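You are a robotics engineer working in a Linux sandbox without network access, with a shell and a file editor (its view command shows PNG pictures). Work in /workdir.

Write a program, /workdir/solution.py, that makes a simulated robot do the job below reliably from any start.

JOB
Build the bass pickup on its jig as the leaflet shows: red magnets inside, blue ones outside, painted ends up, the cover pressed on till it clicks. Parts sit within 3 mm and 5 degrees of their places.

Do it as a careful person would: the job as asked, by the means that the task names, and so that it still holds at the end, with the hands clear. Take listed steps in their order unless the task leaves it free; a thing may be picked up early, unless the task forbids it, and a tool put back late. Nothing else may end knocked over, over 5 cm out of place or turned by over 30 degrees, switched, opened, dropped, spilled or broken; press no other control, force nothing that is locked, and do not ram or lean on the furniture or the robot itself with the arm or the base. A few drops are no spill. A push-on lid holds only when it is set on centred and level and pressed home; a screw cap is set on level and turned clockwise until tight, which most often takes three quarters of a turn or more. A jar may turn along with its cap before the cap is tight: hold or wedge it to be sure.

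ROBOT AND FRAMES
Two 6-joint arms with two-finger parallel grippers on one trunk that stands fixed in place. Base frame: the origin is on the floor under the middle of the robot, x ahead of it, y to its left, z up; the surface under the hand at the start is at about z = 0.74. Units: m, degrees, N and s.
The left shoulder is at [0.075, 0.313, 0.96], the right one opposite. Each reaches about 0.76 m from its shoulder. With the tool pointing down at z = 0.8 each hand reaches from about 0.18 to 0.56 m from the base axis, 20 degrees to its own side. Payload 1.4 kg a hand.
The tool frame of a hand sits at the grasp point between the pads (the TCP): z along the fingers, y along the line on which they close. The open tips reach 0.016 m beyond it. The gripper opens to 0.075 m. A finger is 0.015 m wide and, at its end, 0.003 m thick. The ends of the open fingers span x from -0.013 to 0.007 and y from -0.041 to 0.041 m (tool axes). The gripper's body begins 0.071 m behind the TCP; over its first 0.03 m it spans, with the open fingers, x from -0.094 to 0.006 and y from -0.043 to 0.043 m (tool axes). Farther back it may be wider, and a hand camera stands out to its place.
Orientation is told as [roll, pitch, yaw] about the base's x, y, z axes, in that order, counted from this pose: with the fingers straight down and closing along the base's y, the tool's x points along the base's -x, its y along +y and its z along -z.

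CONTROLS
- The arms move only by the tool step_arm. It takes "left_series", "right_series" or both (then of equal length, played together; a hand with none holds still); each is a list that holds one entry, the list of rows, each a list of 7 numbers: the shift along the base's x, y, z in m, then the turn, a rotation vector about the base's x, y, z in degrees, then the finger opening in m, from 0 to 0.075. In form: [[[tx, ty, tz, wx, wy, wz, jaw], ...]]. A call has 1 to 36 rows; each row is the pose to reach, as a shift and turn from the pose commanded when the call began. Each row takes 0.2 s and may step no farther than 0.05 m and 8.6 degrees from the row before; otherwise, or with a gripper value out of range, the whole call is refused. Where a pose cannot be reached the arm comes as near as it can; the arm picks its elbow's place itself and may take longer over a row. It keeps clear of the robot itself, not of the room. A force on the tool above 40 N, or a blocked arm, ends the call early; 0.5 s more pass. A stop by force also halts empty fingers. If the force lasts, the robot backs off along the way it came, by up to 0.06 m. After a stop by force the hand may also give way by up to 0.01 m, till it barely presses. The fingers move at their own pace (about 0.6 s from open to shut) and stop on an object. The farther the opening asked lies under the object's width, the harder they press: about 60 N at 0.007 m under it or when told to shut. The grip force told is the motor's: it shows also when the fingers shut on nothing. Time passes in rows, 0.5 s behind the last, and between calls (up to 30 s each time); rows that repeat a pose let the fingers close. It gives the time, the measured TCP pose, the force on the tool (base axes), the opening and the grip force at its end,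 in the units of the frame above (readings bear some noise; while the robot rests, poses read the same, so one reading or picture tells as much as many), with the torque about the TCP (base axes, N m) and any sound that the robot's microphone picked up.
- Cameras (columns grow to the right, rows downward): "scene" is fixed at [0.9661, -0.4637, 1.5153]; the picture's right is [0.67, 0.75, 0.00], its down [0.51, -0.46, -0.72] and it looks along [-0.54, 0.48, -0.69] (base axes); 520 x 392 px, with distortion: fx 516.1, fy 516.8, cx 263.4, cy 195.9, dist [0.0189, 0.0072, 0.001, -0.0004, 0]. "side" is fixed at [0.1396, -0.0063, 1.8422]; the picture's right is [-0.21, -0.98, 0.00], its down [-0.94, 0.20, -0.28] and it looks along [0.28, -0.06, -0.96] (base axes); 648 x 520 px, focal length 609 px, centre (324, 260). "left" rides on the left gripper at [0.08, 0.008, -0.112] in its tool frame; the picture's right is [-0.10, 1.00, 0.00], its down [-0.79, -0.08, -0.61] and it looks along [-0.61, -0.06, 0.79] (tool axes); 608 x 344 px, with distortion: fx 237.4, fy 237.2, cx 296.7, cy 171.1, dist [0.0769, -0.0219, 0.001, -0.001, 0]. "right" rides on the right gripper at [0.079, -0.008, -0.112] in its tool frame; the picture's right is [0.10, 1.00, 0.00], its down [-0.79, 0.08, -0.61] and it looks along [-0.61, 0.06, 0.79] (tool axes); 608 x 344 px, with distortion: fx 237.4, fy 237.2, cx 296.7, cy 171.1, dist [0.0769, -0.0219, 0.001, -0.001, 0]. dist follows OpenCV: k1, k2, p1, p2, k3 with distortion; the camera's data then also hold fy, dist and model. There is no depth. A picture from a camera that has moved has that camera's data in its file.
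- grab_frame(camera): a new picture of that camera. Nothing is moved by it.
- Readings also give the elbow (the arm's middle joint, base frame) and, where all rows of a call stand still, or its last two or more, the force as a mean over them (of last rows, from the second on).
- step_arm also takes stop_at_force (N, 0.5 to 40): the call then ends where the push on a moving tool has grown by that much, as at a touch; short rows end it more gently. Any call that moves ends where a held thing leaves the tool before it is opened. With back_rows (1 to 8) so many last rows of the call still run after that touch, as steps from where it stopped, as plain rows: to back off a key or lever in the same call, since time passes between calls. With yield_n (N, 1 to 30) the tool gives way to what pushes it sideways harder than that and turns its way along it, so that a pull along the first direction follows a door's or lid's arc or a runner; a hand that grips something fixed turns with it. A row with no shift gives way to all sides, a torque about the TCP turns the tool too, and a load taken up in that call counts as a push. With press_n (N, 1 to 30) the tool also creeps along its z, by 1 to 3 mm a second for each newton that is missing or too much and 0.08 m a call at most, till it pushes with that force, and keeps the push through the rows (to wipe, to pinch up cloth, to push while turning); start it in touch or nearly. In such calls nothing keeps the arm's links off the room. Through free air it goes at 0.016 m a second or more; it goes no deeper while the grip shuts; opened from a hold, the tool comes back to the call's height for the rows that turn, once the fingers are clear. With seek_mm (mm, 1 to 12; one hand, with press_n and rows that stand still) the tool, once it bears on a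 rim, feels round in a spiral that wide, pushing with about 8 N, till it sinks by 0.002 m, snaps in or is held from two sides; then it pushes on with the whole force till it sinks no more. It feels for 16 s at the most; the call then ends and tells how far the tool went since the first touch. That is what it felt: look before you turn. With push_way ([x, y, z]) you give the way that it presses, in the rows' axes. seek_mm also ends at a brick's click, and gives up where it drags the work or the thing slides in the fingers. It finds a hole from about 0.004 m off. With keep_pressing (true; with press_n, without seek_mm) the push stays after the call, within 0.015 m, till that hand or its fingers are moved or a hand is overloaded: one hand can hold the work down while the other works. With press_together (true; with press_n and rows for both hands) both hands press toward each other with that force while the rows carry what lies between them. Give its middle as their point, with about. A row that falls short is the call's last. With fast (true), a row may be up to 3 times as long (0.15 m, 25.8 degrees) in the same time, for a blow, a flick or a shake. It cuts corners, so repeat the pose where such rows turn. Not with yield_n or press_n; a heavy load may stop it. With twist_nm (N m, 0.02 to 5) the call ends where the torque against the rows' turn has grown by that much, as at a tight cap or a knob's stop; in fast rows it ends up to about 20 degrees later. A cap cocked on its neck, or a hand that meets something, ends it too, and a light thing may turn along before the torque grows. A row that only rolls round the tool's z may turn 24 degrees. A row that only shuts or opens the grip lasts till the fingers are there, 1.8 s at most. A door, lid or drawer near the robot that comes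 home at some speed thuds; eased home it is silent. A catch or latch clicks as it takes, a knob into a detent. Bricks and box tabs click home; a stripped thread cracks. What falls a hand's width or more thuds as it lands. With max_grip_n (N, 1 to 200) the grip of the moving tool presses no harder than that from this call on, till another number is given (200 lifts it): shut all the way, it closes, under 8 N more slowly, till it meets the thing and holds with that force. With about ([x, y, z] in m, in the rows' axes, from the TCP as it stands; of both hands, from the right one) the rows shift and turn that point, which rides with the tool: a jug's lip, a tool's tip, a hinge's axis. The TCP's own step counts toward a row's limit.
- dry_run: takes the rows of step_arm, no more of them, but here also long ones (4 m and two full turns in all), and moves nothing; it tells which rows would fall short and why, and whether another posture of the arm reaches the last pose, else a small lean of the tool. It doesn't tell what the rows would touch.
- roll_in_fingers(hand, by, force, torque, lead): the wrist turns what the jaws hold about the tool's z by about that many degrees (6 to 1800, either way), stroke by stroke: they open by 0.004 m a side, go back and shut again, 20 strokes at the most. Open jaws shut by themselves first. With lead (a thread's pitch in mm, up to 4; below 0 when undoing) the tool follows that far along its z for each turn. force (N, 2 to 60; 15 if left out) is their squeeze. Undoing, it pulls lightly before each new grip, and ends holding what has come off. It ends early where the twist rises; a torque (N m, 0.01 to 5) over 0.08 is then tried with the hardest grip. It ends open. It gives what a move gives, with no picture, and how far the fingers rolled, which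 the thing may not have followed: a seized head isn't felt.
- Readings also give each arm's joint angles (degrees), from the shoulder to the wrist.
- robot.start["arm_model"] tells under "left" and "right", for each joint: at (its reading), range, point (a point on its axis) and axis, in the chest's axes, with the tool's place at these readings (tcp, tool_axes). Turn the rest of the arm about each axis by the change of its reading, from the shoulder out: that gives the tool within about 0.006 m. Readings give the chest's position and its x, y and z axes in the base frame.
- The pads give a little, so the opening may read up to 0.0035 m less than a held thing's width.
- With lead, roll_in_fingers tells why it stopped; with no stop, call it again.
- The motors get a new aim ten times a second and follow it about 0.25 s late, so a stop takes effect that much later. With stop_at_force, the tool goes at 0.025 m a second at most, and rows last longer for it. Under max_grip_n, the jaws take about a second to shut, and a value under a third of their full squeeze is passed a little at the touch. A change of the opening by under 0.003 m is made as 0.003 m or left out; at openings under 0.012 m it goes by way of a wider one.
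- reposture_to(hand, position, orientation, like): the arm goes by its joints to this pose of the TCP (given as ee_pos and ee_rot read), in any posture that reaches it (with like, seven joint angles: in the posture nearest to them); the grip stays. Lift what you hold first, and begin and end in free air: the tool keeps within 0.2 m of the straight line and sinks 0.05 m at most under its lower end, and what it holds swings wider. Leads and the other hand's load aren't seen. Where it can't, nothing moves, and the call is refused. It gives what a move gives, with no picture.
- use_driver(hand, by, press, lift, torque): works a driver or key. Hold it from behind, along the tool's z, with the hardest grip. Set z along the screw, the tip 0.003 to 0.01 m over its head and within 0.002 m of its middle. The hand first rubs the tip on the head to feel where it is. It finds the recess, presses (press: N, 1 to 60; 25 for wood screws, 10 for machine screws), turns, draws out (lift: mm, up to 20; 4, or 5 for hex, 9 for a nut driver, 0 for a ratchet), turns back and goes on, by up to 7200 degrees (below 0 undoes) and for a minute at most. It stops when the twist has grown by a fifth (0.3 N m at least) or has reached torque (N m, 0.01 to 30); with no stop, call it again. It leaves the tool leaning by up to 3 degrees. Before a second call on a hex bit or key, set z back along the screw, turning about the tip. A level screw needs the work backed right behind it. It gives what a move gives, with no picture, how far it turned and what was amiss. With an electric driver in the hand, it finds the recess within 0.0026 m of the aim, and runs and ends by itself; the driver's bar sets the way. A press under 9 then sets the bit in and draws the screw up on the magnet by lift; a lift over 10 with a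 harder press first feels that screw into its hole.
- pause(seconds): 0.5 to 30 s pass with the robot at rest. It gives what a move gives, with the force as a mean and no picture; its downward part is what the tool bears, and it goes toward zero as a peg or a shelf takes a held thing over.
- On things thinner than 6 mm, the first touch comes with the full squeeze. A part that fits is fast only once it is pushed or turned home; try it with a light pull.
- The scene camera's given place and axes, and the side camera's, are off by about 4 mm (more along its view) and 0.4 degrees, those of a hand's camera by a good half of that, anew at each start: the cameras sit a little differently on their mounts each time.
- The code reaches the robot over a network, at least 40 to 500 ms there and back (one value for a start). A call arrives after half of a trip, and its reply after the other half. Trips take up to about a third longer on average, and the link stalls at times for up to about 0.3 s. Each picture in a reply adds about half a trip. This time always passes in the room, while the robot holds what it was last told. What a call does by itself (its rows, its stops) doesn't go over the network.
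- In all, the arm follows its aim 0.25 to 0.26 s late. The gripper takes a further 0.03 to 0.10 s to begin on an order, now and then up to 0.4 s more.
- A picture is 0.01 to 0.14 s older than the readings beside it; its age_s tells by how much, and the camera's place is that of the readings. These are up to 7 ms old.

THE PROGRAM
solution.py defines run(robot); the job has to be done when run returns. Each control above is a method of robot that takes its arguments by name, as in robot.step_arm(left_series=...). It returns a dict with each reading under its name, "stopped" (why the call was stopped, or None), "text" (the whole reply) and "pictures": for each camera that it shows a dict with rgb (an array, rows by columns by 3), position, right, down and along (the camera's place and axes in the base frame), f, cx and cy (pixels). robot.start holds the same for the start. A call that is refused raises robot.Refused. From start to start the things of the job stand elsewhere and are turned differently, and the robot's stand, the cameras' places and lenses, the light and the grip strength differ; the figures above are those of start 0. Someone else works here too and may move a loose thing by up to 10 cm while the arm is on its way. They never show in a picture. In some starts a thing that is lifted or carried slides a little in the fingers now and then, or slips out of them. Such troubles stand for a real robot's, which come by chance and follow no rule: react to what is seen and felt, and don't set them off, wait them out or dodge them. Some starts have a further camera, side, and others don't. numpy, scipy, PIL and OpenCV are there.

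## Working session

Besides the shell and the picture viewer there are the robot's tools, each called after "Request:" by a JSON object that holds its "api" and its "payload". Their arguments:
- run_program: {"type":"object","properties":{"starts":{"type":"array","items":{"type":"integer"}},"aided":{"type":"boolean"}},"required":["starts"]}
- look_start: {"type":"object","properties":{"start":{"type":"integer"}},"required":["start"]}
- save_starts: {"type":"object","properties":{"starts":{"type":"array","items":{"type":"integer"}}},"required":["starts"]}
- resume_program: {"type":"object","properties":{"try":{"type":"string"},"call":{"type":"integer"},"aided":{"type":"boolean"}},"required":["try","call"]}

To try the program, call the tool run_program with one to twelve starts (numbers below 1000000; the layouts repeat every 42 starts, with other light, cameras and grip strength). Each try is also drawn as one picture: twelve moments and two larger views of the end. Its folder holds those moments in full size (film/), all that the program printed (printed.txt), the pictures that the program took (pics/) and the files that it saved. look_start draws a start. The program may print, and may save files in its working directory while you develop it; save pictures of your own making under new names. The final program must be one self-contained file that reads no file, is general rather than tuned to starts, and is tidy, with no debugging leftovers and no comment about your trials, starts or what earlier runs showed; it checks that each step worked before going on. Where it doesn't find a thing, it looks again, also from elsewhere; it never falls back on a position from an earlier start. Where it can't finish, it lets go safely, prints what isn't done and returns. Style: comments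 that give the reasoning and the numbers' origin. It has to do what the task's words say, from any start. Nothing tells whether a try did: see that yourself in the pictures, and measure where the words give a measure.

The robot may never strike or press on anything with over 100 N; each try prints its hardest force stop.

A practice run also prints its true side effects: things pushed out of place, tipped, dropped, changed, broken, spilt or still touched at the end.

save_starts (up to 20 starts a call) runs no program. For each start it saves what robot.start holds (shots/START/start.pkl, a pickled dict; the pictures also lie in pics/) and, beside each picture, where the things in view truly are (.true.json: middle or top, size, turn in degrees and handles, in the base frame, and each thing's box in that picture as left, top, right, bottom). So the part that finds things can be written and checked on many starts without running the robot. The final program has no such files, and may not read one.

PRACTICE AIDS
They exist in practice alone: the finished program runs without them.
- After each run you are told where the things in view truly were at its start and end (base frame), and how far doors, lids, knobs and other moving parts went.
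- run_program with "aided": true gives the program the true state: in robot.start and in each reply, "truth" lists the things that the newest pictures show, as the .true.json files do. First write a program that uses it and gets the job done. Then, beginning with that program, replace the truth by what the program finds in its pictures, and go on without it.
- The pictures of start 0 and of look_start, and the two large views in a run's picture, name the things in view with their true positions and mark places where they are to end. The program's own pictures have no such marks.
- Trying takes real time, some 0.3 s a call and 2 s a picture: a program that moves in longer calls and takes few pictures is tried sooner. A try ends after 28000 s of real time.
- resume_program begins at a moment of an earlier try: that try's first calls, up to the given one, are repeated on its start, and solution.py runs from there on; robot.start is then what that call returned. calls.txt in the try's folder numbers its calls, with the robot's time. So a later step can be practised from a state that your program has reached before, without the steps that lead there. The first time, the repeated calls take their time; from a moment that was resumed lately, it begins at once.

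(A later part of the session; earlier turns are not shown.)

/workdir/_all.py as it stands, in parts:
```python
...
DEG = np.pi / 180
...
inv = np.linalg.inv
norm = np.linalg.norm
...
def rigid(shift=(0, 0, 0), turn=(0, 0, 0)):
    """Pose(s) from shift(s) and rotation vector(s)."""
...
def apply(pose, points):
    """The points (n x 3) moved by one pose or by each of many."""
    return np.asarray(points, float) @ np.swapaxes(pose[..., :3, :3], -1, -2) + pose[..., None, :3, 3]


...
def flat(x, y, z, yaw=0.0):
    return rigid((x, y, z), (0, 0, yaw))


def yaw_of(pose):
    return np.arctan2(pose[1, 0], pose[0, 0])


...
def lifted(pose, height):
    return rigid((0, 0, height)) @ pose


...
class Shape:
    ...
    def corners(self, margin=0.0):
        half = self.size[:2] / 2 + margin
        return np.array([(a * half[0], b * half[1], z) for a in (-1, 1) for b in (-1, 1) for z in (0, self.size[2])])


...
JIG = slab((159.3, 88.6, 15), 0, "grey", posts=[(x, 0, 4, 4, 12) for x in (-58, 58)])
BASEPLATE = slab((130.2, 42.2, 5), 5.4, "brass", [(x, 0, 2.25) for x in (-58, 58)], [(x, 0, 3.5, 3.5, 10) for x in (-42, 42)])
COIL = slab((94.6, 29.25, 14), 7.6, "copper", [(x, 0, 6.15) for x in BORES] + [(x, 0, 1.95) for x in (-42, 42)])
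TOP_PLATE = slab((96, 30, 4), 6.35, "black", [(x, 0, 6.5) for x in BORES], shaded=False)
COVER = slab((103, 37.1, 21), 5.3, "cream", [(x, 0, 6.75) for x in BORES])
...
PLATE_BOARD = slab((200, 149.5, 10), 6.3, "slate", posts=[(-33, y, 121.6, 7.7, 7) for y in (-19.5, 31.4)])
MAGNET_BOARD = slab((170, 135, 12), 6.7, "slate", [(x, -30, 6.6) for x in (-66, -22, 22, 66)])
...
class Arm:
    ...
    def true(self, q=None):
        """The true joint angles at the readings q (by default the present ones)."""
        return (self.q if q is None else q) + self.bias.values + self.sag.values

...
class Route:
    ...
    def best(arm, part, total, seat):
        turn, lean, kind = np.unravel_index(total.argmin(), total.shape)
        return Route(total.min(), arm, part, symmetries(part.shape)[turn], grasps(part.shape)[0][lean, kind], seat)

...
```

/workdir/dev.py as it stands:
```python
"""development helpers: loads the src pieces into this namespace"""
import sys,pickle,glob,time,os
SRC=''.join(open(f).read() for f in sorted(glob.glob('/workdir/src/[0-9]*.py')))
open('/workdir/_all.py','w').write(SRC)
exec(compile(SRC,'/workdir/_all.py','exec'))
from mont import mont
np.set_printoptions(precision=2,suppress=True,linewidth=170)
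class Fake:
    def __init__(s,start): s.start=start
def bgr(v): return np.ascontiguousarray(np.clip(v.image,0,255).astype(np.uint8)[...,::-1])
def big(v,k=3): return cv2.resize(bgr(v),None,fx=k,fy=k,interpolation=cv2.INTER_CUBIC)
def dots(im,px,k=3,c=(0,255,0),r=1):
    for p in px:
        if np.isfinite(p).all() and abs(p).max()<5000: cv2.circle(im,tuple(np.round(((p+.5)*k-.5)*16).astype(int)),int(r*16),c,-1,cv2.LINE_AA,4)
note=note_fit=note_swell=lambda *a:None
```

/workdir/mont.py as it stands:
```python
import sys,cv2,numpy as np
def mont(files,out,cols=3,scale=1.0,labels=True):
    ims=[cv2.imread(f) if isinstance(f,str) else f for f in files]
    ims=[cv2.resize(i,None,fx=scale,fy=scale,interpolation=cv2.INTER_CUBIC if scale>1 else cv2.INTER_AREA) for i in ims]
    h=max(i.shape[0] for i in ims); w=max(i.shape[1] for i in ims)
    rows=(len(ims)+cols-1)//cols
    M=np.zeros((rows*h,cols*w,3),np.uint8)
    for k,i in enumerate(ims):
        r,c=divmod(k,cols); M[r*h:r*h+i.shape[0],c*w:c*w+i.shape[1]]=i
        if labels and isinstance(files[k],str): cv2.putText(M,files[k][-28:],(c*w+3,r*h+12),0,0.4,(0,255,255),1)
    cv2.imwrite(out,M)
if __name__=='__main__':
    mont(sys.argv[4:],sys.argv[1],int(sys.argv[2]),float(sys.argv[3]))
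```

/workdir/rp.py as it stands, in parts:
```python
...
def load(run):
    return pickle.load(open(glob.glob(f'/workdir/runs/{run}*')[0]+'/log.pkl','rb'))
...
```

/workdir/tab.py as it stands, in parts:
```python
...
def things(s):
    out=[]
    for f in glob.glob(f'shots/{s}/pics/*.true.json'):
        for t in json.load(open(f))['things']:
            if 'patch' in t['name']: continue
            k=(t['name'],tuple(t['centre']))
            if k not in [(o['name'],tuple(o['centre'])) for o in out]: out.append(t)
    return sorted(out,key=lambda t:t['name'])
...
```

Request:
{"api": "run_program", "payload": {"starts": [0,1,4]}}

```text
start 0: the program ran to its end; ended at 824 s after 400 calls; force stops 0; side effects: none; picture: runs/025_start0/film.png
truly, at the start (base frame, m): brass baseplate middle [0.513, 0.285, 0.764], turned 5.0 degrees; copper coil middle [0.511, -0.306, 0.759], turned -106.0 degrees; short magnet middle [0.524, -0.116, 0.752], turned -8.0 degrees; tall magnet middle [0.49, -0.149, 0.758], turned -90.0 degrees; tall magnet middle [0.473, -0.11, 0.753], turned 113.0 degrees; short magnet middle [0.43, -0.296, 0.752], turned -108.0 degrees; top plate middle [0.519, 0.213, 0.759], turned 5.0 degrees; pickup cover middle [0.484, 0.14, 0.76], turned -23.0 degrees; yellow patch plug middle [0.51, -0.385, 0.747], turned -85.0 degrees; red patch lead middle [0.53, 0.509, 0.743]; red patch plug middle [0.51, 0.385, 0.747], turned -178.0 degrees; yellow patch lead middle [0.53, -0.509, 0.743]; yellow patch plug middle [0.55, -0.385, 0.747], turned 2.0 degrees; red patch plug middle [0.55, 0.385, 0.747], turned -178.0 degrees; blue patch plug middle [0.59, -0.385, 0.747], turned 2.0 degrees; green patch lead middle [0.61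, 0.509, 0.743]
truly, at the end (base frame, m): brass baseplate middle [0.52, 0.0, 0.763], turned -90.0 degrees; copper coil middle [0.52, 0.0, 0.768], turned -90.0 degrees; short magnet middle [0.52, -0.029, 0.773], turned 165.0 degrees; tall magnet middle [0.52, -0.01, 0.774], turned -14.0 degrees; tall magnet middle [0.52, 0.01, 0.774], turned 165.0 degrees; short magnet middle [0.52, 0.029, 0.773], turned -45.0 degrees; top plate middle [0.52, 0.0, 0.777], turned -90.0 degrees; pickup cover middle [0.52, 0.0, 0.771], turned -90.0 degrees; yellow patch plug middle [0.51, -0.385, 0.747], turned 2.0 degrees; red patch plug middle [0.51, 0.385, 0.747], turned -178.0 degrees; yellow patch plug middle [0.55, -0.385, 0.747], turned 2.0 degrees; red patch plug middle [0.55, 0.385, 0.747], turned -178.0 degrees; yellow patch lead middle [0.53, -0.509, 0.743]; red patch lead middle [0.53, 0.509, 0.743]; plate board middle [0.512, 0.215, 0.748], turned -85.0 degrees; magnet board middle [0.52, -0.215, 0.746], turned -90.0 degrees
truly, parts that move: middle fret slides from 0 (shut) to 2 (open) mm: 0 at the start, 0 to 0 on the way, 0 at the end
Setback: the blue magnet lies so in the hand that it can't be put down
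cpu 69 s, calls 400, t 824.2

start 1: the program ran to its end; ended at 527 s after 271 calls; force stops 0; side effects: none; picture: runs/025_start1/film.png
truly, at the start (base frame, m): brass baseplate middle [0.381, 0.245, 0.756], turned 137.0 degrees; copper coil middle [0.52, -0.31, 0.759], turned 25.0 degrees; short magnet middle [0.357, -0.311, 0.752], turned 54.0 degrees; tall magnet middle [0.44, -0.199, 0.758], turned -90.0 degrees; tall magnet middle [0.39, -0.258, 0.753], turned -96.0 degrees; short magnet middle [0.476, -0.172, 0.752], turned 94.0 degrees; top plate middle [0.477, 0.162, 0.759], turned 0.0 degrees; pickup cover middle [0.462, 0.102, 0.76], turned -176.0 degrees; pickup jig middle [0.47, -0.05, 0.753], turned -90.0 degrees; plate board middle [0.47, 0.165, 0.748], turned -90.0 degrees; yellow patch plug middle [0.46, -0.436, 0.747], turned 2.0 degrees; yellow patch lead middle [0.48, -0.559, 0.743]; yellow patch plug middle [0.5, -0.436, 0.747], turned 2.0 degrees; pickup leaflet middle [0.634, -0.05, 0.883], turned -90.0 degrees; blue patch plug middle [0.54, -0.436, 0.747], turned 2.0 degrees; red patch plug middle [0.46, 0.335, 0.747], turned -178.0 degrees
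truly, at the end (base frame, m): brass baseplate middle [0.469, -0.05, 0.763], turned 90.0 degrees; copper coil middle [0.469, -0.05, 0.768], turned 90.0 degrees; short magnet middle [0.469, -0.021, 0.773], turned -21.0 degrees; tall magnet middle [0.469, -0.041, 0.774], turned -164.0 degrees; tall magnet middle [0.469, -0.06, 0.774], turned 21.0 degrees; short magnet middle [0.469, -0.079, 0.773], turned -142.0 degrees; top plate middle [0.469, -0.05, 0.777], turned -90.0 degrees; pickup cover middle [0.469, -0.05, 0.771], turned 90.0 degrees; red patch plug middle [0.46, 0.335, 0.747], turned -178.0 degrees; red patch lead middle [0.481, 0.459, 0.743]; yellow patch plug middle [0.46, -0.436, 0.747], turned 2.0 degrees; red patch plug middle [0.5, 0.335, 0.747], turned -178.0 degrees; yellow patch plug middle [0.5, -0.436, 0.747], turned 2.0 degrees; magnet board middle [0.47, -0.266, 0.746], turned -90.0 degrees; green patch plug middle [0.54, 0.335, 0.747], turned -178.0 degrees; yellow patch lead middle [0.48, -0.559, 0.743]
truly, parts that move: middle fret slides from 0 (shut) to 2 (open) mm: 0 at the start, 0 to 0 on the way, 0 at the end
Setback: the baseplate is not where it was
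cpu 63 s, calls 271, t 527.3

start 4: the program ran to its end; ended at 195 s after 80 calls; force stops 0; side effects: none; picture: runs/025_start4/film.png
truly, at the start (base frame, m): brass baseplate middle [0.376, 0.12, 0.753], turned 91.0 degrees; copper coil middle [0.489, -0.367, 0.759], turned 98.0 degrees; short magnet middle [0.535, -0.408, 0.752], turned 94.0 degrees; tall magnet middle [0.376, -0.219, 0.753], turned -152.0 degrees; tall magnet middle [0.517, -0.214, 0.753], turned 84.0 degrees; short magnet middle [0.391, -0.389, 0.752], turned -81.0 degrees; top plate middle [0.477, 0.112, 0.759], turned 0.0 degrees; pickup cover middle [0.477, 0.042, 0.76], turned 0.0 degrees; magnet board middle [0.47, -0.315, 0.746], turned -90.0 degrees; pickup jig middle [0.47, -0.1, 0.753], turned -90.0 degrees; plate board middle [0.47, 0.115, 0.748], turned -90.0 degrees; pickup leaflet middle [0.634, -0.1, 0.883], turned -90.0 degrees; yellow patch plug middle [0.46, -0.485, 0.747], turned 2.0 degrees; yellow patch plug middle [0.5, -0.485, 0.747], turned 2.0 degrees; red patch plug middle [0.46, 0.285, 0.747], turned -178.0 degrees; blue patch plug middle [0.54, -0.485, 0.747], turned 2.0 degrees
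truly, at the end (base frame, m): brass baseplate middle [0.376, 0.12, 0.753], turned 91.0 degrees; copper coil middle [0.489, -0.367, 0.759], turned 98.0 degrees; short magnet middle [0.535, -0.408, 0.752], turned 94.0 degrees; tall magnet middle [0.376, -0.219, 0.753], turned -152.0 degrees; tall magnet middle [0.517, -0.214, 0.753], turned 84.0 degrees; short magnet middle [0.391, -0.389, 0.752], turned -81.0 degrees; top plate middle [0.477, 0.112, 0.759], turned 0.0 degrees; pickup cover middle [0.477, 0.042, 0.76], turned 0.0 degrees; yellow patch plug middle [0.46, -0.485, 0.747], turned 2.0 degrees; red patch lead middle [0.48, 0.409, 0.743]; red patch plug middle [0.46, 0.285, 0.747], turned -178.0 degrees; magnet board middle [0.47, -0.315, 0.746], turned -90.0 degrees; yellow patch plug middle [0.5, -0.485, 0.747], turned 2.0 degrees; red patch plug middle [0.5, 0.285, 0.747], turned -178.0 degrees; blue patch plug middle [0.54, -0.485, 0.747], turned 2.0 degrees; green patch plug middle [0.54, 0.285, 0.747], turned -178.0 degrees
Setback: no hand gets at the baseplate
Setback: no hand gets at the baseplate
Setback: no hand gets at the baseplate
Setback: no hand gets at the baseplate
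Setback: no hand gets at the baseplate
cpu 68 s, calls 80, t 195.3
```

```bash
cd /workdir; grep -v -E "thread |descend|^\[[0-9]+\] (gap|hold|deliver|down|threaded)" runs/025_start0/notes.txt | cut -c1-170 | head -90; echo; head -30 runs/025_start4/notes.txt
```

```text
[15] survey 
  jig [513.40  -2.30 740.00] -90 0 
  plate board [506.80 213.20 740.00] -86 0 
  magnet board [ 512.20 -217.50  740.00] -90 0 
  baseplate [507.50 282.50 757.20] -176 1 
  coil [ 502.80 -308.40  751.60] -106 3 
  top plate [513.00 211.00 757.40] -175 2 
  cover [477.60 137.90 749.80] -24 0 
  blue magnet [ 516.90 -118.40  740.00] 0 0 
  red magnet [ 466.20 -112.30  740.00] 0 0 
  red magnet [ 482.50 -151.20  745.00] 0 0 
  blue magnet [ 422.40 -298.60  740.00] 0 0
[15] route baseplate left c2.8 lean-20 x-10 z0.6 yaw4
[44] left baseplate 0.72 -0.29 0.01
[44] route coil right c1.4 lean-24 x-10 z6.1 yaw74
[72] left coil 0.80 -0.75 0.01
[72] route blue magnet right c0.5 lean12 x-1 z12.6 yaw120
[99] left blue magnet 0.15 -1.48 0.01
[99] route red magnet right c0.9 lean16 x-1 z15.7 yaw90
[141] left red magnet 0.61 -0.87 0.02
[141] route red magnet right c1.0 lean-20 x2 z15.8 yaw-0
[169] left red magnet 0.34 0.22 0.03
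[169] route blue magnet right c1.6 lean-24 x2 z12.9 yaw-0
[209] slid [-5.19  0.72  3.45 -0.38  8.44  0.01]
[210] TROUBLE the blue magnet lies so in the hand that it can't be put down
[214] slid [ 0.49 -0.97  1.01  0.03  0.43  0.00]
[257] left blue magnet 1.90 2.14 0.04
[270] survey 
  jig [513.80  -3.10 740.00] -90 0 
  plate board [507.50 212.40 740.00] -86 0 
  magnet board [ 511.90 -218.50  740.00] -90 0 
  baseplate [513.20  -3.30 756.10] -90 0 
  coil [513.10  -3.50 761.00] 90 1 
  top plate [514.00 210.10 757.10] -176 1 
  cover [478.10 137.30 750.00] -24 0 
  blue magnet [512.70 -32.40 762.00] -75 1 
  red magnet [512.90   7.00 761.30] 150 2 
  red magnet [513.60 -12.80 761.40] 75 1 
  blue magnet [376.20   0.40 740.00] 0 0
[270] route blue magnet left c1.1 lean16 x-1 z12.7 yaw15
[295] left blue magnet 0.36 -0.33 0.01
[295] route top plate left c3.6 lean-24 x-10 z1.1 yaw4
[324] left top plate 1.16 -0.81 0.03
[324] route cover left c1.7 lean-24 x-10 z13.1 yaw-24
[375] left cover 0.37 1.94 0.02
[375] press left 16.00 3.85
[391] pushed 4 [-2.3, 2.5, 8.7] (np.float64(0.0), np.float64(49.49583423781288)) [-3.14 -1.02 21.01]
[392] pushed 10 [-3.4, 3.4, 15.1] (np.float64(0.0), np.float64(84.84843915652306)) [-3.91 -2.01 19.27]
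[393] pushed 15 [-3.8, 1.4, 21.3] (np.float64(0.0), np.float64(112.97463459416065)) [-4.79 -3.21 17.20]
[394] !! None | ['heard: snap']
[394] pushed 20 [-4.0, 1.8, 25.2] (np.float64(0.025), np.float64(137.71789122866593)) [-5.75 -5.37 14.28]
[399] pressed 0.90 2.48 0.04

[15] survey 
  jig [469.60 -99.40 740.00] -90 0 
  plate board [468.30 115.90 740.00] -90 0 
  magnet board [ 470.70 -314.50  740.00] -90 0 
  baseplate [376.30 120.20 745.90] -89 15 
  coil [ 490.40 -366.40  751.50] -82 0 
  top plate [474.50 113.00 757.10] -180 3 
  cover [475.30  42.90 749.30] -180 0 
  blue magnet [ 393.90 -388.20  740.00] 0 0 
  red magnet [ 516.80 -213.60  740.00] 0 0 
  red magnet [ 377.10 -218.90  740.00] 0 0 
  blue magnet [ 536.20 -407.30  740.00] 0 0
[15] route baseplate right c1000000.0 lean-0 x-10 z-2.0 yaw-89
[15] TROUBLE no hand gets at the baseplate
[31] survey 
  jig [469.60 -98.30 740.00] -90 0 
  plate board [467.70 116.90 740.00] -90 0 
  magnet board [ 471.10 -313.60  740.00] -90 0 
  baseplate [375.90 121.40 745.80] -89 15 
  coil [ 490.80 -365.50  751.40] -82 0 
  top plate [474.00 114.20 757.40] -180 3 
  cover [474.90  44.20 749.40] -180 0 
  blue magnet [ 536.10 -405.40  740.00] 0 0 
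  red magnet [ 377.10 -218.20  740.00] 0 0 
  red magnet [ 517.40 -213.40  740.00] 0 0 
  blue magnet [ 393.50 -387.10  740.00] 0 0
[31] route baseplate right c1000000.1 lean-0 x-10 z-2.0 yaw91
[31] TROUBLE no hand gets at the baseplate
[47] survey 
  jig [469.50 -97.80 740.00] -90 0 
```

View /workdir/runs/025_start4/film.png

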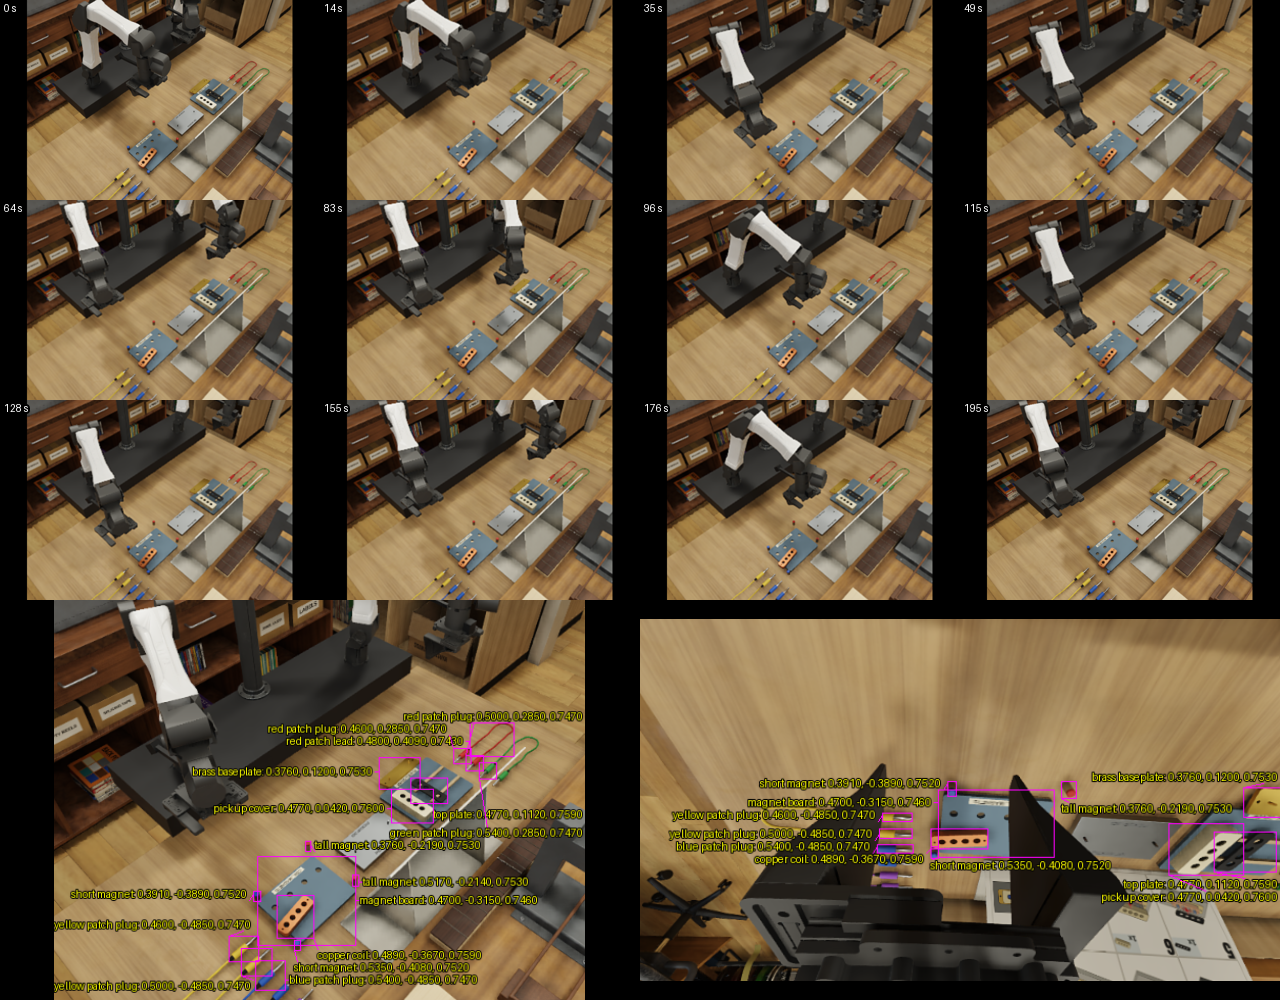

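```bash
cd /workdir && cat tab.py && ls && cat > t25.py <<'E'
import json,glob,numpy as np
for s in range(42):
    T={}
    for f in sorted(glob.glob(f'shots/{s}/pics/*.true.json')):
        d=json.load(open(f))
        for i,t in enumerate(d if isinstance(d,list) else d.get('things',d)):
            k=t['name']; p=tuple(np.round(np.array(t.get('middle',t.get('top',[0,0,0])))*1000).astype(int))
            T.setdefault(k,{})[p]=t
    def g(k):
        return ' '.join(f"{p[0]},{p[1]},{p[2]-740}@{t.get('turned',t.get('turn',0)):.0f}" for p,t in T.get(k,{}).items())
    print(s,'J',g('pickup jig').split(',1')[0] if 0 else g('pickup jig')[:-7],'|B',g('brass baseplate'),'|C',g('copper coil'),'|T',g('top plate'),'|V',g('pickup cover'))
E
python3 t25.py 2>&1 | tail -45
```

```text
import json,glob,pickle,sys,os
def things(s):
    out=[]
    for f in glob.glob(f'shots/{s}/pics/*.true.json'):
        for t in json.load(open(f))['things']:
            if 'patch' in t['name']: continue
            k=(t['name'],tuple(t['centre']))
            if k not in [(o['name'],tuple(o['centre'])) for o in out]: out.append(t)
    return sorted(out,key=lambda t:t['name'])
if __name__=='__main__':
  for s in [int(a) for a in sys.argv[1:]]:
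    st=pickle.load(open(f'shots/{s}/start.pkl','rb'))
    print('==',s,st['left_ee_pos'],st['right_ee_pos'],{c:p['position'].round(2).tolist() for c,p in st['pictures'].items() if c in('scene','side')})
    for t in things(s):
        print('  ',t['name'],t['centre'],t.get('size'),t.get('yaw'),t.get('tilt'),t.get('foot_top_z'),{k:v for k,v in t.items() if k not in('name','centre','size','yaw','tilt','foot_top_z','box')} or '')
__pycache__
_all.py
ba.py
ba1.pkl
ba2.pkl
ba2.py
build.sh
cal.py
col.pkl
crop.py
dev.py
devwrap.py
ed.py
err.pkl
exp_common.py
fc.py
g.py
kin0.py
mont.py
o1
o2
pics
reg.pkl
replay.py
rp.py
runs
shots
sol_015.py
sol_024.py
solution.py
src
start0
t1.py
t10.py
t11.py
t12.py
t13.py
t14.py
t15.py
t16.py
t17.py
t18.py
t19.py
t2.py
t20.py
t21.py
t22.py
t23.py
t24.py
t3.py
t4.py
t5.py
t6.py
t7.py
t8.py
t9.py
tab.py
v
vis0.py
0 J  |B 0,0,-740@0 |C 0,0,-740@0 |T 0,0,-740@0 |V 0,0,-740@0
1 J 0,0 |B 0,0,-740@0 |C 0,0,-740@0 |T 0,0,-740@0 |V 0,0,-740@0
2 J  |B 0,0,-740@0 |C 0,0,-740@0 |T 0,0,-740@0 |V 0,0,-740@0
3 J  |B 0,0,-740@0 |C 0,0,-740@0 |T 0,0,-740@0 |V 0,0,-740@0
4 J 0,0 |B 0,0,-740@0 |C 0,0,-740@0 |T 0,0,-740@0 |V 0,0,-740@0
5 J 0,0 |B 0,0,-740@0 |C 0,0,-740@0 |T 0,0,-740@0 |V 0,0,-740@0
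6 J 0,0 |B 0,0,-740@0 |C 0,0,-740@0 |T 0,0,-740@0 |V 0,0,-740@0
7 J 0,0 |B 0,0,-740@0 |C 0,0,-740@0 |T 0,0,-740@0 |V 0,0,-740@0
8 J 0,0 |B 0,0,-740@0 |C 0,0,-740@0 |T 0,0,-740@0 |V 0,0,-740@0
9 J 0,0 |B 0,0,-740@0 |C 0,0,-740@0 |T 0,0,-740@0 |V 0,0,-740@0
10 J 0,0 |B 0,0,-740@0 |C 0,0,-740@0 |T 0,0,-740@0 |V 0,0,-740@0
11 J  |B 0,0,-740@0 |C 0,0,-740@0 |T 0,0,-740@0 |V 0,0,-740@0
12 J 0,0 |B 0,0,-740@0 |C 0,0,-740@0 |T 0,0,-740@0 |V 0,0,-740@0
13 J 0,0 |B 0,0,-740@0 |C 0,0,-740@0 |T 0,0,-740@0 |V 0,0,-740@0
14 J 0,0 |B 0,0,-740@0 |C 0,0,-740@0 |T 0,0,-740@0 |V 0,0,-740@0
15 J 0,0 |B 0,0,-740@0 |C 0,0,-740@0 |T 0,0,-740@0 |V 0,0,-740@0
16 J 0,0 |B 0,0,-740@0 |C 0,0,-740@0 |T 0,0,-740@0 |V 0,0,-740@0
17 J 0,0 |B 0,0,-740@0 |C 0,0,-740@0 |T 0,0,-740@0 |V 0,0,-740@0
18 J  |B 0,0,-740@0 |C 0,0,-740@0 |T 0,0,-740@0 |V 0,0,-740@0
19 J  |B 0,0,-740@0 |C 0,0,-740@0 |T 0,0,-740@0 |V 0,0,-740@0
20 J  |B 0,0,-740@0 |C 0,0,-740@0 |T 0,0,-740@0 |V 0,0,-740@0
21 J 0,0 |B 0,0,-740@0 |C 0,0,-740@0 |T 0,0,-740@0 |V 0,0,-740@0
22 J  |B 0,0,-740@0 |C 0,0,-740@0 |T 0,0,-740@0 |V 0,0,-740@0
23 J 0,0 |B 0,0,-740@0 |C 0,0,-740@0 |T 0,0,-740@0 |V 0,0,-740@0
24 J 0,0 |B 0,0,-740@0 |C 0,0,-740@0 |T 0,0,-740@0 |V 0,0,-740@0
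25 J  |B 0,0,-740@0 |C 0,0,-740@0 |T 0,0,-740@0 |V 0,0,-740@0
26 J 0,0 |B 0,0,-740@0 |C 0,0,-740@0 |T 0,0,-740@0 |V 0,0,-740@0
27 J 0,0 |B 0,0,-740@0 |C 0,0,-740@0 |T 0,0,-740@0 |V 0,0,-740@0
28 J 0,0 |B 0,0,-740@0 |C 0,0,-740@0 |T 0,0,-740@0 |V 0,0,-740@0
29 J 0,0 |B 0,0,-740@0 |C 0,0,-740@0 |T 0,0,-740@0 |V 0,0,-740@0
30 J 0,0 |B 0,0,-740@0 |C 0,0,-740@0 |T 0,0,-740@0 |V 0,0,-740@0
31 J  |B 0,0,-740@0 |C 0,0,-740@0 |T 0,0,-740@0 |V 0,0,-740@0
32 J 0,0 |B 0,0,-740@0 |C 0,0,-740@0 |T 0,0,-740@0 |V 0,0,-740@0
33 J 0,0 |B 0,0,-740@0 |C 0,0,-740@0 |T 0,0,-740@0 |V 0,0,-740@0
34 J 0,0 |B 0,0,-740@0 |C 0,0,-740@0 |T 0,0,-740@0 |V 0,0,-740@0
35 J  |B 0,0,-740@0 |C 0,0,-740@0 |T 0,0,-740@0 |V 0,0,-740@0
36 J 0,0 |B 0,0,-740@0 |C 0,0,-740@0 |T 0,0,-740@0 |V 0,0,-740@0
37 J 0,0 |B 0,0,-740@0 |C 0,0,-740@0 |T 0,0,-740@0 |V 0,0,-740@0
38 J 0,0 |B 0,0,-740@0 |C 0,0,-740@0 |T 0,0,-740@0 |V 0,0,-740@0
39 J 0,0 |B 0,0,-740@0 |C 0,0,-740@0 |T 0,0,-740@0 |V 0,0,-740@0
40 J  |B 0,0,-740@0 |C 0,0,-740@0 |T 0,0,-740@0 |V 0,0,-740@0
41 J 0,0 |B 0,0,-740@0 |C 0,0,-740@0 |T 0,0,-740@0 |V 0,0,-740@0
```

```bash
cd /workdir && python3 tab.py 4 | cut -c1-150 | head -4; cat > t25.py <<'E'
from tab import things
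for s in range(42):
    T=things(s)
    def g(k):
        return ' '.join(f"{t['centre'][0]*1000:.0f},{t['centre'][1]*1000:.0f},{t['centre'][2]*1000-740:.0f}@{t.get('yaw') or 0:.0f}"+(f"/{t['tilt']:.0f}" if t.get('tilt') else '') for t in T if t['name']==k)
    print(s,'B',g('brass baseplate'),'C',g('copper coil'),'T',g('top plate'),'V',g('pickup cover'))
E
python3 t25.py; ls -la --time-style=full-iso runs/025_start*/notes.txt runs/025_start*/calls.txt | cut -c30-; cat t7.py | head -40; python3 -c "
import pickle;r=pickle.load(open('reg.pkl','rb'));print(type(r),len(r))"
```

```text
== 4 [0.2663, 0.0708, 1.0128] [0.3375, -0.2491, 0.9805] {'scene': [0.93, -0.73, 1.76], 'side': [0.02, -0.83, 1.23]}
   brass baseplate [0.376, 0.12, 0.753] [0.13, 0.042, 0.015] 91.0 15 [0.74, 0.766] 
   copper coil [0.489, -0.367, 0.759] [0.095, 0.03, 0.014] 98.0 0 [0.752, 0.766] 
   magnet board [0.47, -0.315, 0.746] [0.17, 0.135, 0.012] -90.0 0 [0.74, 0.752] 
0 B 513,285,24@5 C 511,-306,19@-106/2 T 519,213,19@5 V 484,140,20@-23
1 B 381,245,16@137/8 C 520,-310,19@25 T 477,162,19@0 V 462,102,20@-176
2 B 482,254,16@-171/7 C 632,-342,19@119 T 569,154,19@-3 V 565,84,20@-3
3 B 573,288,24@25 C 547,-307,17@-23/19 T 566,198,19@3 V 521,141,20@-4
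4 B 376,120,13@91/15 C 489,-367,19@98 T 477,112,19@0 V 477,42,20@0
5 B 521,178,21@167/10 C 379,-273,15@38/10 T 466,96,19@-3 V 462,26,20@-3
6 B 449,204,24@71 C 526,-375,19@-120 T 477,112,19@0 V 396,56,20@-8
7 B 527,341,20@6/10 C 433,-110,19@16 T 454,262,19@-11 V 440,193,20@-11
8 B 377,354,15@168/7 C 454,-224,19@151 T 477,262,19@0 V 477,192,20@0
9 B 483,240,23@-180/8 C 560,-351,19@-92 T 527,162,19@0 V 432,95,16@-89/20
10 B 401,335,17@-74 C 375,-235,7@-97 T 475,259,19@1 V 422,203,20@-170
11 B 584,295,22@106/10 C 608,-249,19@15 T 577,211,19@0 V 461,250,10@-95
12 B 521,382,20@155/10 C 505,-115,19@-90 T 467,303,19@3 V 450,233,20@7
13 B 399,381,18@-22/8 C 399,-114,18@-150/14 T 477,312,19@0 V 383,250,16@93/19
14 B 422,27,12@-84/14 C 518,-268,19@-81 T 527,112,19@0 V 527,42,20@0
15 B 383,312,14@-90/18 C 505,-165,19@-90 T 477,262,19@0 V 477,192,20@0
16 B 414,345,22@176/8 C 505,-165,19@-90 T 451,263,19@-5 V 445,193,20@-5
17 B 383,212,19@8/8 C 384,-348,16@171/10 T 460,153,19@4 V 465,83,20@4
18 B 583,208,20@-171/10 C 480,-236,19@-14 T 527,162,19@0 V 426,246,10@-90
19 B 463,300,20@-177/8 C 555,-215,19@-90 T 527,212,19@0 V 473,143,20@158
20 B 488,351,17@-163/8 C 534,-182,19@174 T 576,262,19@0 V 576,192,20@0
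21 B 460,247,24@74/13 C 476,-244,19@163 T 477,162,19@0 V 477,92,20@0
22 B 525,367,22@174/8 C 594,-205,18@-153/18 T 568,313,19@-3 V 508,220,18@177/15
23 B 402,387,20@13/8 C 378,-50,14@-61/12 T 462,312,19@-1 V 407,207,16@-8/19
24 B 489,292,23@11/8 C 548,-295,19@110 T 527,212,19@0 V 527,142,20@0
25 B 523,235,24@16 C 511,-223,19@119 T 517,143,19@0 V 517,73,20@0
26 B 477,284,24@0 C 464,-201,19@-15 T 477,212,19@0 V 387,143,19@-179/10
27 B 463,402,20@-142/8 C 583,-186,19@-107 T 527,312,19@0 V 527,242,20@0
28 B 491,390,24@-8/8 C 553,-60,19@-64 T 523,303,19@-1 V 522,233,20@-1
29 B 403,320,20@158/8 C 470,-209,19@-65 T 470,259,19@3 V 474,189,20@3
30 B 410,207,21@43/8 C 385,-220,14@-74/16 T 464,162,19@-3 V 403,90,20@-37
31 B 479,318,16@-4/7 C 592,-108,19@-70 T 577,262,19@0 V 577,192,20@0
32 B 384,207,16@-174/8 C 455,-223,19@-134 T 477,162,19@0 V 470,101,20@-6
33 B 410,306,20@28/8 C 482,-303,19@-85/4 T 476,212,19@0 V 379,132,18@25/8
34 B 431,210,14@-106/18 C 570,-299,19@-72 T 527,112,19@0 V 527,42,20@0
35 B 547,166,24@-164 C 553,-368,19@152 T 527,112,19@0 V 425,184,16@-82/13
36 B 586,291,19@114/10 C 454,-309,14@172/37 T 527,212,19@0 V 441,306,18@-81/12
37 B 566,251,17@-88 C 583,-335,19@92 T 514,165,19@1 V 515,95,20@1
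38 B 399,228,18@-142/8 C 489,-184,19@-154 T 477,162,19@0 V 443,56,17@178/17
39 B 439,256,17@15/8 C 561,-239,19@-86 T 527,162,19@0 V 527,92,20@0
40 B 457,320,22@-26/8 C 559,-235,19@50 T 509,258,19@5 V 514,188,20@5
41 B 404,354,19@176/8 C 510,-102,19@73 T 462,250,19@-6 V 454,181,20@-6
5 1970-01-01 00:00:00.000000000 +0000 runs/025_start0/calls.txt
6 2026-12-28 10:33:10.228619808 +0000 runs/025_start0/notes.txt
9 1970-01-01 00:00:00.000000000 +0000 runs/025_start1/calls.txt
5 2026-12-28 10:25:39.176600783 +0000 runs/025_start1/notes.txt
8 1970-01-01 00:00:00.000000000 +0000 runs/025_start4/calls.txt
1 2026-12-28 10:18:12.584581946 +0000 runs/025_start4/notes.txt
from dev import *
from tab import things
SH={'pickup jig':JIG,'brass baseplate':BASEPLATE,'copper coil':COIL,'top plate':TOP_PLATE,'pickup cover':COVER,'plate board':PLATE_BOARD,'magnet board':MAGNET_BOARD}
def pics(run,B):
    L=pickle.load(open(f'runs/{run}/log.pkl','rb'));r=Fake(L[0][3]);A={h:Arm(r,h,B.belief) for h in('left','right')};B.A=A
    for e in L[1:]:
        if e[0]=='pic':
            if e[1] not in A: continue
            r.grab_frame=lambda camera:e[3]
            yield A[e[1]],A[e[1]].look()
        else:
            for a in A.values():a.take_reading(e[3])
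def draw(v,ths,k=2):
    im=big(v,k)
    for t in ths:
        l,p,n,w,_=v.outline(t.shape,inv(v.pose)@t.pose);dots(im,p,k)
    return im
om=Bench.measure
def lm(self,view,thing,*a,**k):
    f=om(self,view,thing,*a,**k)
    if f.seen>0.2 and VERB: print(f'   {thing.name[:12]} e{f.edges:.2f} c{f.colour:.2f} s{f.seen:.2f} z{f.surprise:.0f}',end='')
    return f
ol=Bench.locate
def ll(self,views,shape,g,c):
    r=ol(self,views,shape,g,c)
    if VERB:print('\nlocate',shape.colour,[x[:2,3] for x in g],round(r[1],2))
    SUP.append(round(float(r[1]),1));return r
SUP=[];Bench.locate=ll;Bench.measure=lm;VERB=True
def survey(s):
    B=Bench();V=[]
    for a,v in pics(f'013_start{s}',B):
        B.sight_jig(v)
        if VERB:print()
        V.append(v)
    B.find_slabs(V)
    return B,V
if __name__=='__main__':
 for s in [int(a) for a in sys.argv[1:]]:
    t0=time.time();B,V=survey(s)
    for t in B.known():
<class 'tuple'> 2
```

```bash
cd /workdir && python3 - <<'E'
from tab import things
for s in range(42):
    T=things(s)
    def g(k):
        return ' '.join(f"{t['centre'][0]*1000:.0f},{t['centre'][1]*1000:.0f},{t['centre'][2]*1000-740:.0f}"+(f"@{t.get('yaw') or 0:.0f}/{t['tilt']:.0f}" if t.get('tilt') else '') for t in T if t['name']==k)
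    if any(t.get('tilt') for t in T if 'magnet' in t['name']) or sum('t magnet' in t['name'] or 'l magnet' in t['name'] for t in T)!=4: print(s,'S',g('short magnet'),'T',g('tall magnet'))
print([ (s,[n for n in('pickup jig','plate board','magnet board') if n not in [t['name'] for t in things(s)]]) for s in range(42) if len({'pickup jig','plate board','magnet board'}&{t['name'] for t in things(s)})<3])
E
grep -l "things(" t1*.py t2*.py; cat t20.py | head -50
```

```text
5 S 379,-360,6@85/90 476,-410,12 T 377,-395,13 523,-216,13
11 S 496,-261,12 514,-107,6@155/90 T 541,-115,13 491,-180,13
29 S 417,-56,6@-179/90 390,-175,12 T 462,-66,13 377,-238,13
38 S 376,-273,12 452,-370,6@124/90 T 384,-202,13 398,-355,13
[(0, ['pickup jig', 'plate board', 'magnet board']), (1, ['magnet board']), (2, ['pickup jig', 'plate board', 'magnet board']), (3, ['pickup jig', 'plate board', 'magnet board']), (5, ['plate board']), (6, ['plate board']), (8, ['magnet board']), (10, ['magnet board']), (11, ['pickup jig', 'plate board']), (12, ['magnet board']), (13, ['magnet board']), (14, ['plate board']), (18, ['pickup jig', 'plate board', 'magnet board']), (19, ['pickup jig', 'plate board']), (20, ['pickup jig', 'plate board']), (22, ['pickup jig', 'plate board', 'magnet board']), (23, ['magnet board']), (24, ['magnet board']), (25, ['pickup jig', 'plate board', 'magnet board']), (27, ['magnet board']), (28, ['magnet board']), (29, ['magnet board']), (30, ['magnet board']), (31, ['pickup jig', 'plate board', 'magnet board']), (35, ['pickup jig', 'plate board', 'magnet board']), (37, ['plate board']), (39, ['magnet board']), (40, ['pickup jig', 'magnet board']), (41, ['magnet board'])]
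t25.py
from replay import *
G=replay("015");globals().update({k:v for k,v in G.items() if k!="print"})
for H in (15,15.5,16):
  J=slab((159.3, 88.6, H), 0, "grey");Bp=slab((130.2, 42.2, 5), 5.4, "brass", [(x, 0, 2.25) for x in (-58, 58)])
  print('H',H)
  for k in (66,70,84,86,102,122,124,143,174):
    v=V[k];P={}
    for shape,fit,bl in v.fits:
        s={'grey':J,'brass':Bp,'copper':COIL}.get(shape.colour)
        if s is None:continue
        p=fit.pose@rigid((0,0,shape.size[2]-s.size[2]));f=v.polish(s,p,p,spread(2,2,2,.3,.3,1),bl);P[shape.colour]=f.pose
    o=f"{k} eye{inv(P['grey'])[:3,3].round()}"
    for c in('brass','copper'):
        if c in P:o+=f"  {c} {to_twist(inv(P['grey'])@P[c]@(flat(0,0,0,np.pi) if (inv(P['grey'])@P[c])[0,0]<0 else np.eye(4)))/[1,1,1,DEG,DEG,DEG]}"
    print(o)
  break
```

```bash
cd /workdir && cat > mk_truth.py <<'E'
"""truth.pkl: per layout the full poses (tilt direction found by least penetration)"""
from dev import *
from tab import things
import json
out={}
for s in range(42):
    T=things(s);allt=[t for f in glob.glob(f'shots/{s}/pics/*.true.json') for t in json.load(open(f))['things']]
    J=[]
    for t in allt:
        x,y=np.array(t['centre'][:2])*1000
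        d={'pickup jig':(0,0),'plate board':(0,215),'magnet board':(0,-215),'pickup leaflet':(164,0),'red patch lead':(10,509),'yellow patch lead':(10,-509)}.get(t['name'])
        if d:J.append((x-d[0],y-d[1]))
    jx,jy=np.median(J,0);jx=round((jx-20)/50)*50+20;jy=round(jy/50)*50
    P={'jig':flat(jx,jy,740,-np.pi/2),'plate board':flat(jx,jy+215,740,-np.pi/2),'magnet board':flat(jx,jy-215,740,-np.pi/2)}
    for t in T:
        if t['name'] in P:P[t['name']]=flat(*np.array(t['centre'][:2])*1000,740,t['yaw']*DEG)
    boxes=[]
    for n,sh in(('jig',JIG),('plate board',PLATE_BOARD),('magnet board',MAGNET_BOARD)):
        boxes.append((P[n],np.array([0,0,sh.size[2]/2]),sh.size/2))
        for x,y,l,w,h in sh.posts:boxes.append((P[n],np.array([x,y,sh.size[2]+h/2]),np.array([l,w,h])/2))
    def sdf(p):
        d=p[:,2]-740
        for Q,c,h in boxes:
            e=np.abs(apply(inv(Q),p)-c)-h;d=np.minimum(d,norm(e.clip(0),axis=1)+e.max(1).clip(max=0))
        return d
    o=''
    for n,k,sh,H in(('brass baseplate','baseplate',BASEPLATE,15),('copper coil','coil',COIL,14),('top plate','top plate',TOP_PLATE,4),('pickup cover','cover',COVER,21)):
        t=[t for t in T if t['name']==n][0];c=np.array(t['centre'])*1000;tilt=(t.get('tilt') or 0)*DEG;best=None
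        g=np.array([(x,y,0) for x in np.linspace(-1,1,40)*(sh.size[0]/2-1.5) for y in np.linspace(-1,1,14)*(sh.size[1]/2-.5)])
        for a in np.arange(0,360,5)*DEG:
            R=rigid(turn=tilt*np.array([np.cos(a),np.sin(a),0]));R=flat(0,0,0,t['yaw']*DEG-yaw_of(R))@R
            Q=rigid(c)@R@rigid((0,0,-H/2));d=sdf(apply(Q,g))
            low=apply(Q,sh.corners())[:,2].min()
            cost=abs(d.min())+abs(low-1000*t['foot_top_z'][0])+np.mean(d.clip(max=0)**2)
            if best is None or cost<best[0]:best=(cost,Q,d.min())
        Q=lifted(best[1],-best[2]);P[k]=Q
        if tilt>3*DEG:o+=f" {k} roll{np.arcsin(Q[2,1])/DEG:.0f} pitch{np.arcsin(Q[2,0])/DEG:.0f} ({best[0]:.1f})"
    M=[]
    for t in T:
        if t['name'] in('short magnet','tall magnet'):
            col='blue' if 'short' in t['name'] else 'red';L=23 if col=='blue' else 26;c=np.array(t['centre'])*1000
            if (t.get('tilt') or 0)>45:M.append((col,True,flat(*c,t['yaw']*DEG)@rigid(turn=(0,np.pi/2,0))@rigid((0,0,-L/2))))
            else:M.append((col,False,flat(c[0],c[1],max(740,round(c[2]-L/2-.4)))))
    P['magnets']=M;out[s]=P;print(s,jx,jy,o)
pickle.dump(out,open('truth.pkl','wb'))
E
python3 mk_truth.py
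```

```text
0 520 0 
1 470 -50  baseplate roll-5 pitch-6 (0.3)
2 570 -50  baseplate roll2 pitch-7 (0.7)
3 570 0  coil roll17 pitch-8 (0.5)
4 470 -100  baseplate roll15 pitch0 (0.5)
5 470 -100  baseplate roll2 pitch10 (1.0) coil roll-6 pitch8 (0.1)
6 470 -100 
7 470 50  baseplate roll3 pitch-9 (0.9)
8 470 50  baseplate roll0 pitch-7 (0.6)
9 520 -50  baseplate roll1 pitch-8 (0.8) cover roll20 pitch0 (0.3)
10 470 50 
11 570 0  baseplate roll-10 pitch-3 (0.5)
12 470 100  baseplate roll3 pitch10 (0.9)
13 470 100  baseplate roll3 pitch7 (1.0) coil roll8 pitch-11 (0.7) cover roll19 pitch0 (0.6)
14 520 -100  baseplate roll14 pitch0 (0.6)
15 470 50  baseplate roll18 pitch0 (0.6)
16 470 50  baseplate roll0 pitch-8 (1.1)
17 470 -50  baseplate roll-0 pitch8 (0.5) coil roll-3 pitch-9 (0.6)
18 520 -50  baseplate roll-1 pitch10 (0.1)
19 520 0  baseplate roll0 pitch-8 (0.6)
20 570 50  baseplate roll1 pitch-8 (0.3)
21 470 -50  baseplate roll12 pitch-4 (0.7)
22 570 100  baseplate roll1 pitch-8 (0.7) coil roll-16 pitch-9 (0.2) cover roll-14 pitch-4 (4.5)
23 470 100  baseplate roll-2 pitch8 (1.2) coil roll10 pitch6 (0.5) cover roll19 pitch0 (1.9)
24 520 0  baseplate roll-5 pitch6 (1.5)
25 520 -50 
26 470 0  cover roll0 pitch-10 (0.5)
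27 520 100  baseplate roll6 pitch-6 (0.1)
28 520 100  baseplate roll-6 pitch6 (0.8)
29 470 50  baseplate roll-3 pitch-7 (0.2)
30 470 -50  baseplate roll-6 pitch6 (0.1) coil roll15 pitch4 (0.4)
31 570 50  baseplate roll2 pitch7 (0.2)
32 470 -50  baseplate roll0 pitch-8 (0.8)
33 470 0  baseplate roll-3 pitch8 (0.1) coil roll3 pitch-3 (0.4) cover roll-3 pitch7 (0.2)
34 520 -100  baseplate roll18 pitch0 (0.6)
35 520 -100  cover roll13 pitch2 (0.5)
36 520 0  baseplate roll9 pitch4 (0.7) coil roll37 pitch0 (0.5) cover roll11 pitch5 (1.9)
37 520 -50 
38 470 -50  baseplate roll5 pitch-6 (0.4) cover roll-17 pitch1 (1.8)
39 520 -50  baseplate roll-1 pitch8 (0.3)
40 520 50  baseplate roll5 pitch6 (1.1)
41 470 50  baseplate roll5 pitch-6 (0.9)
```

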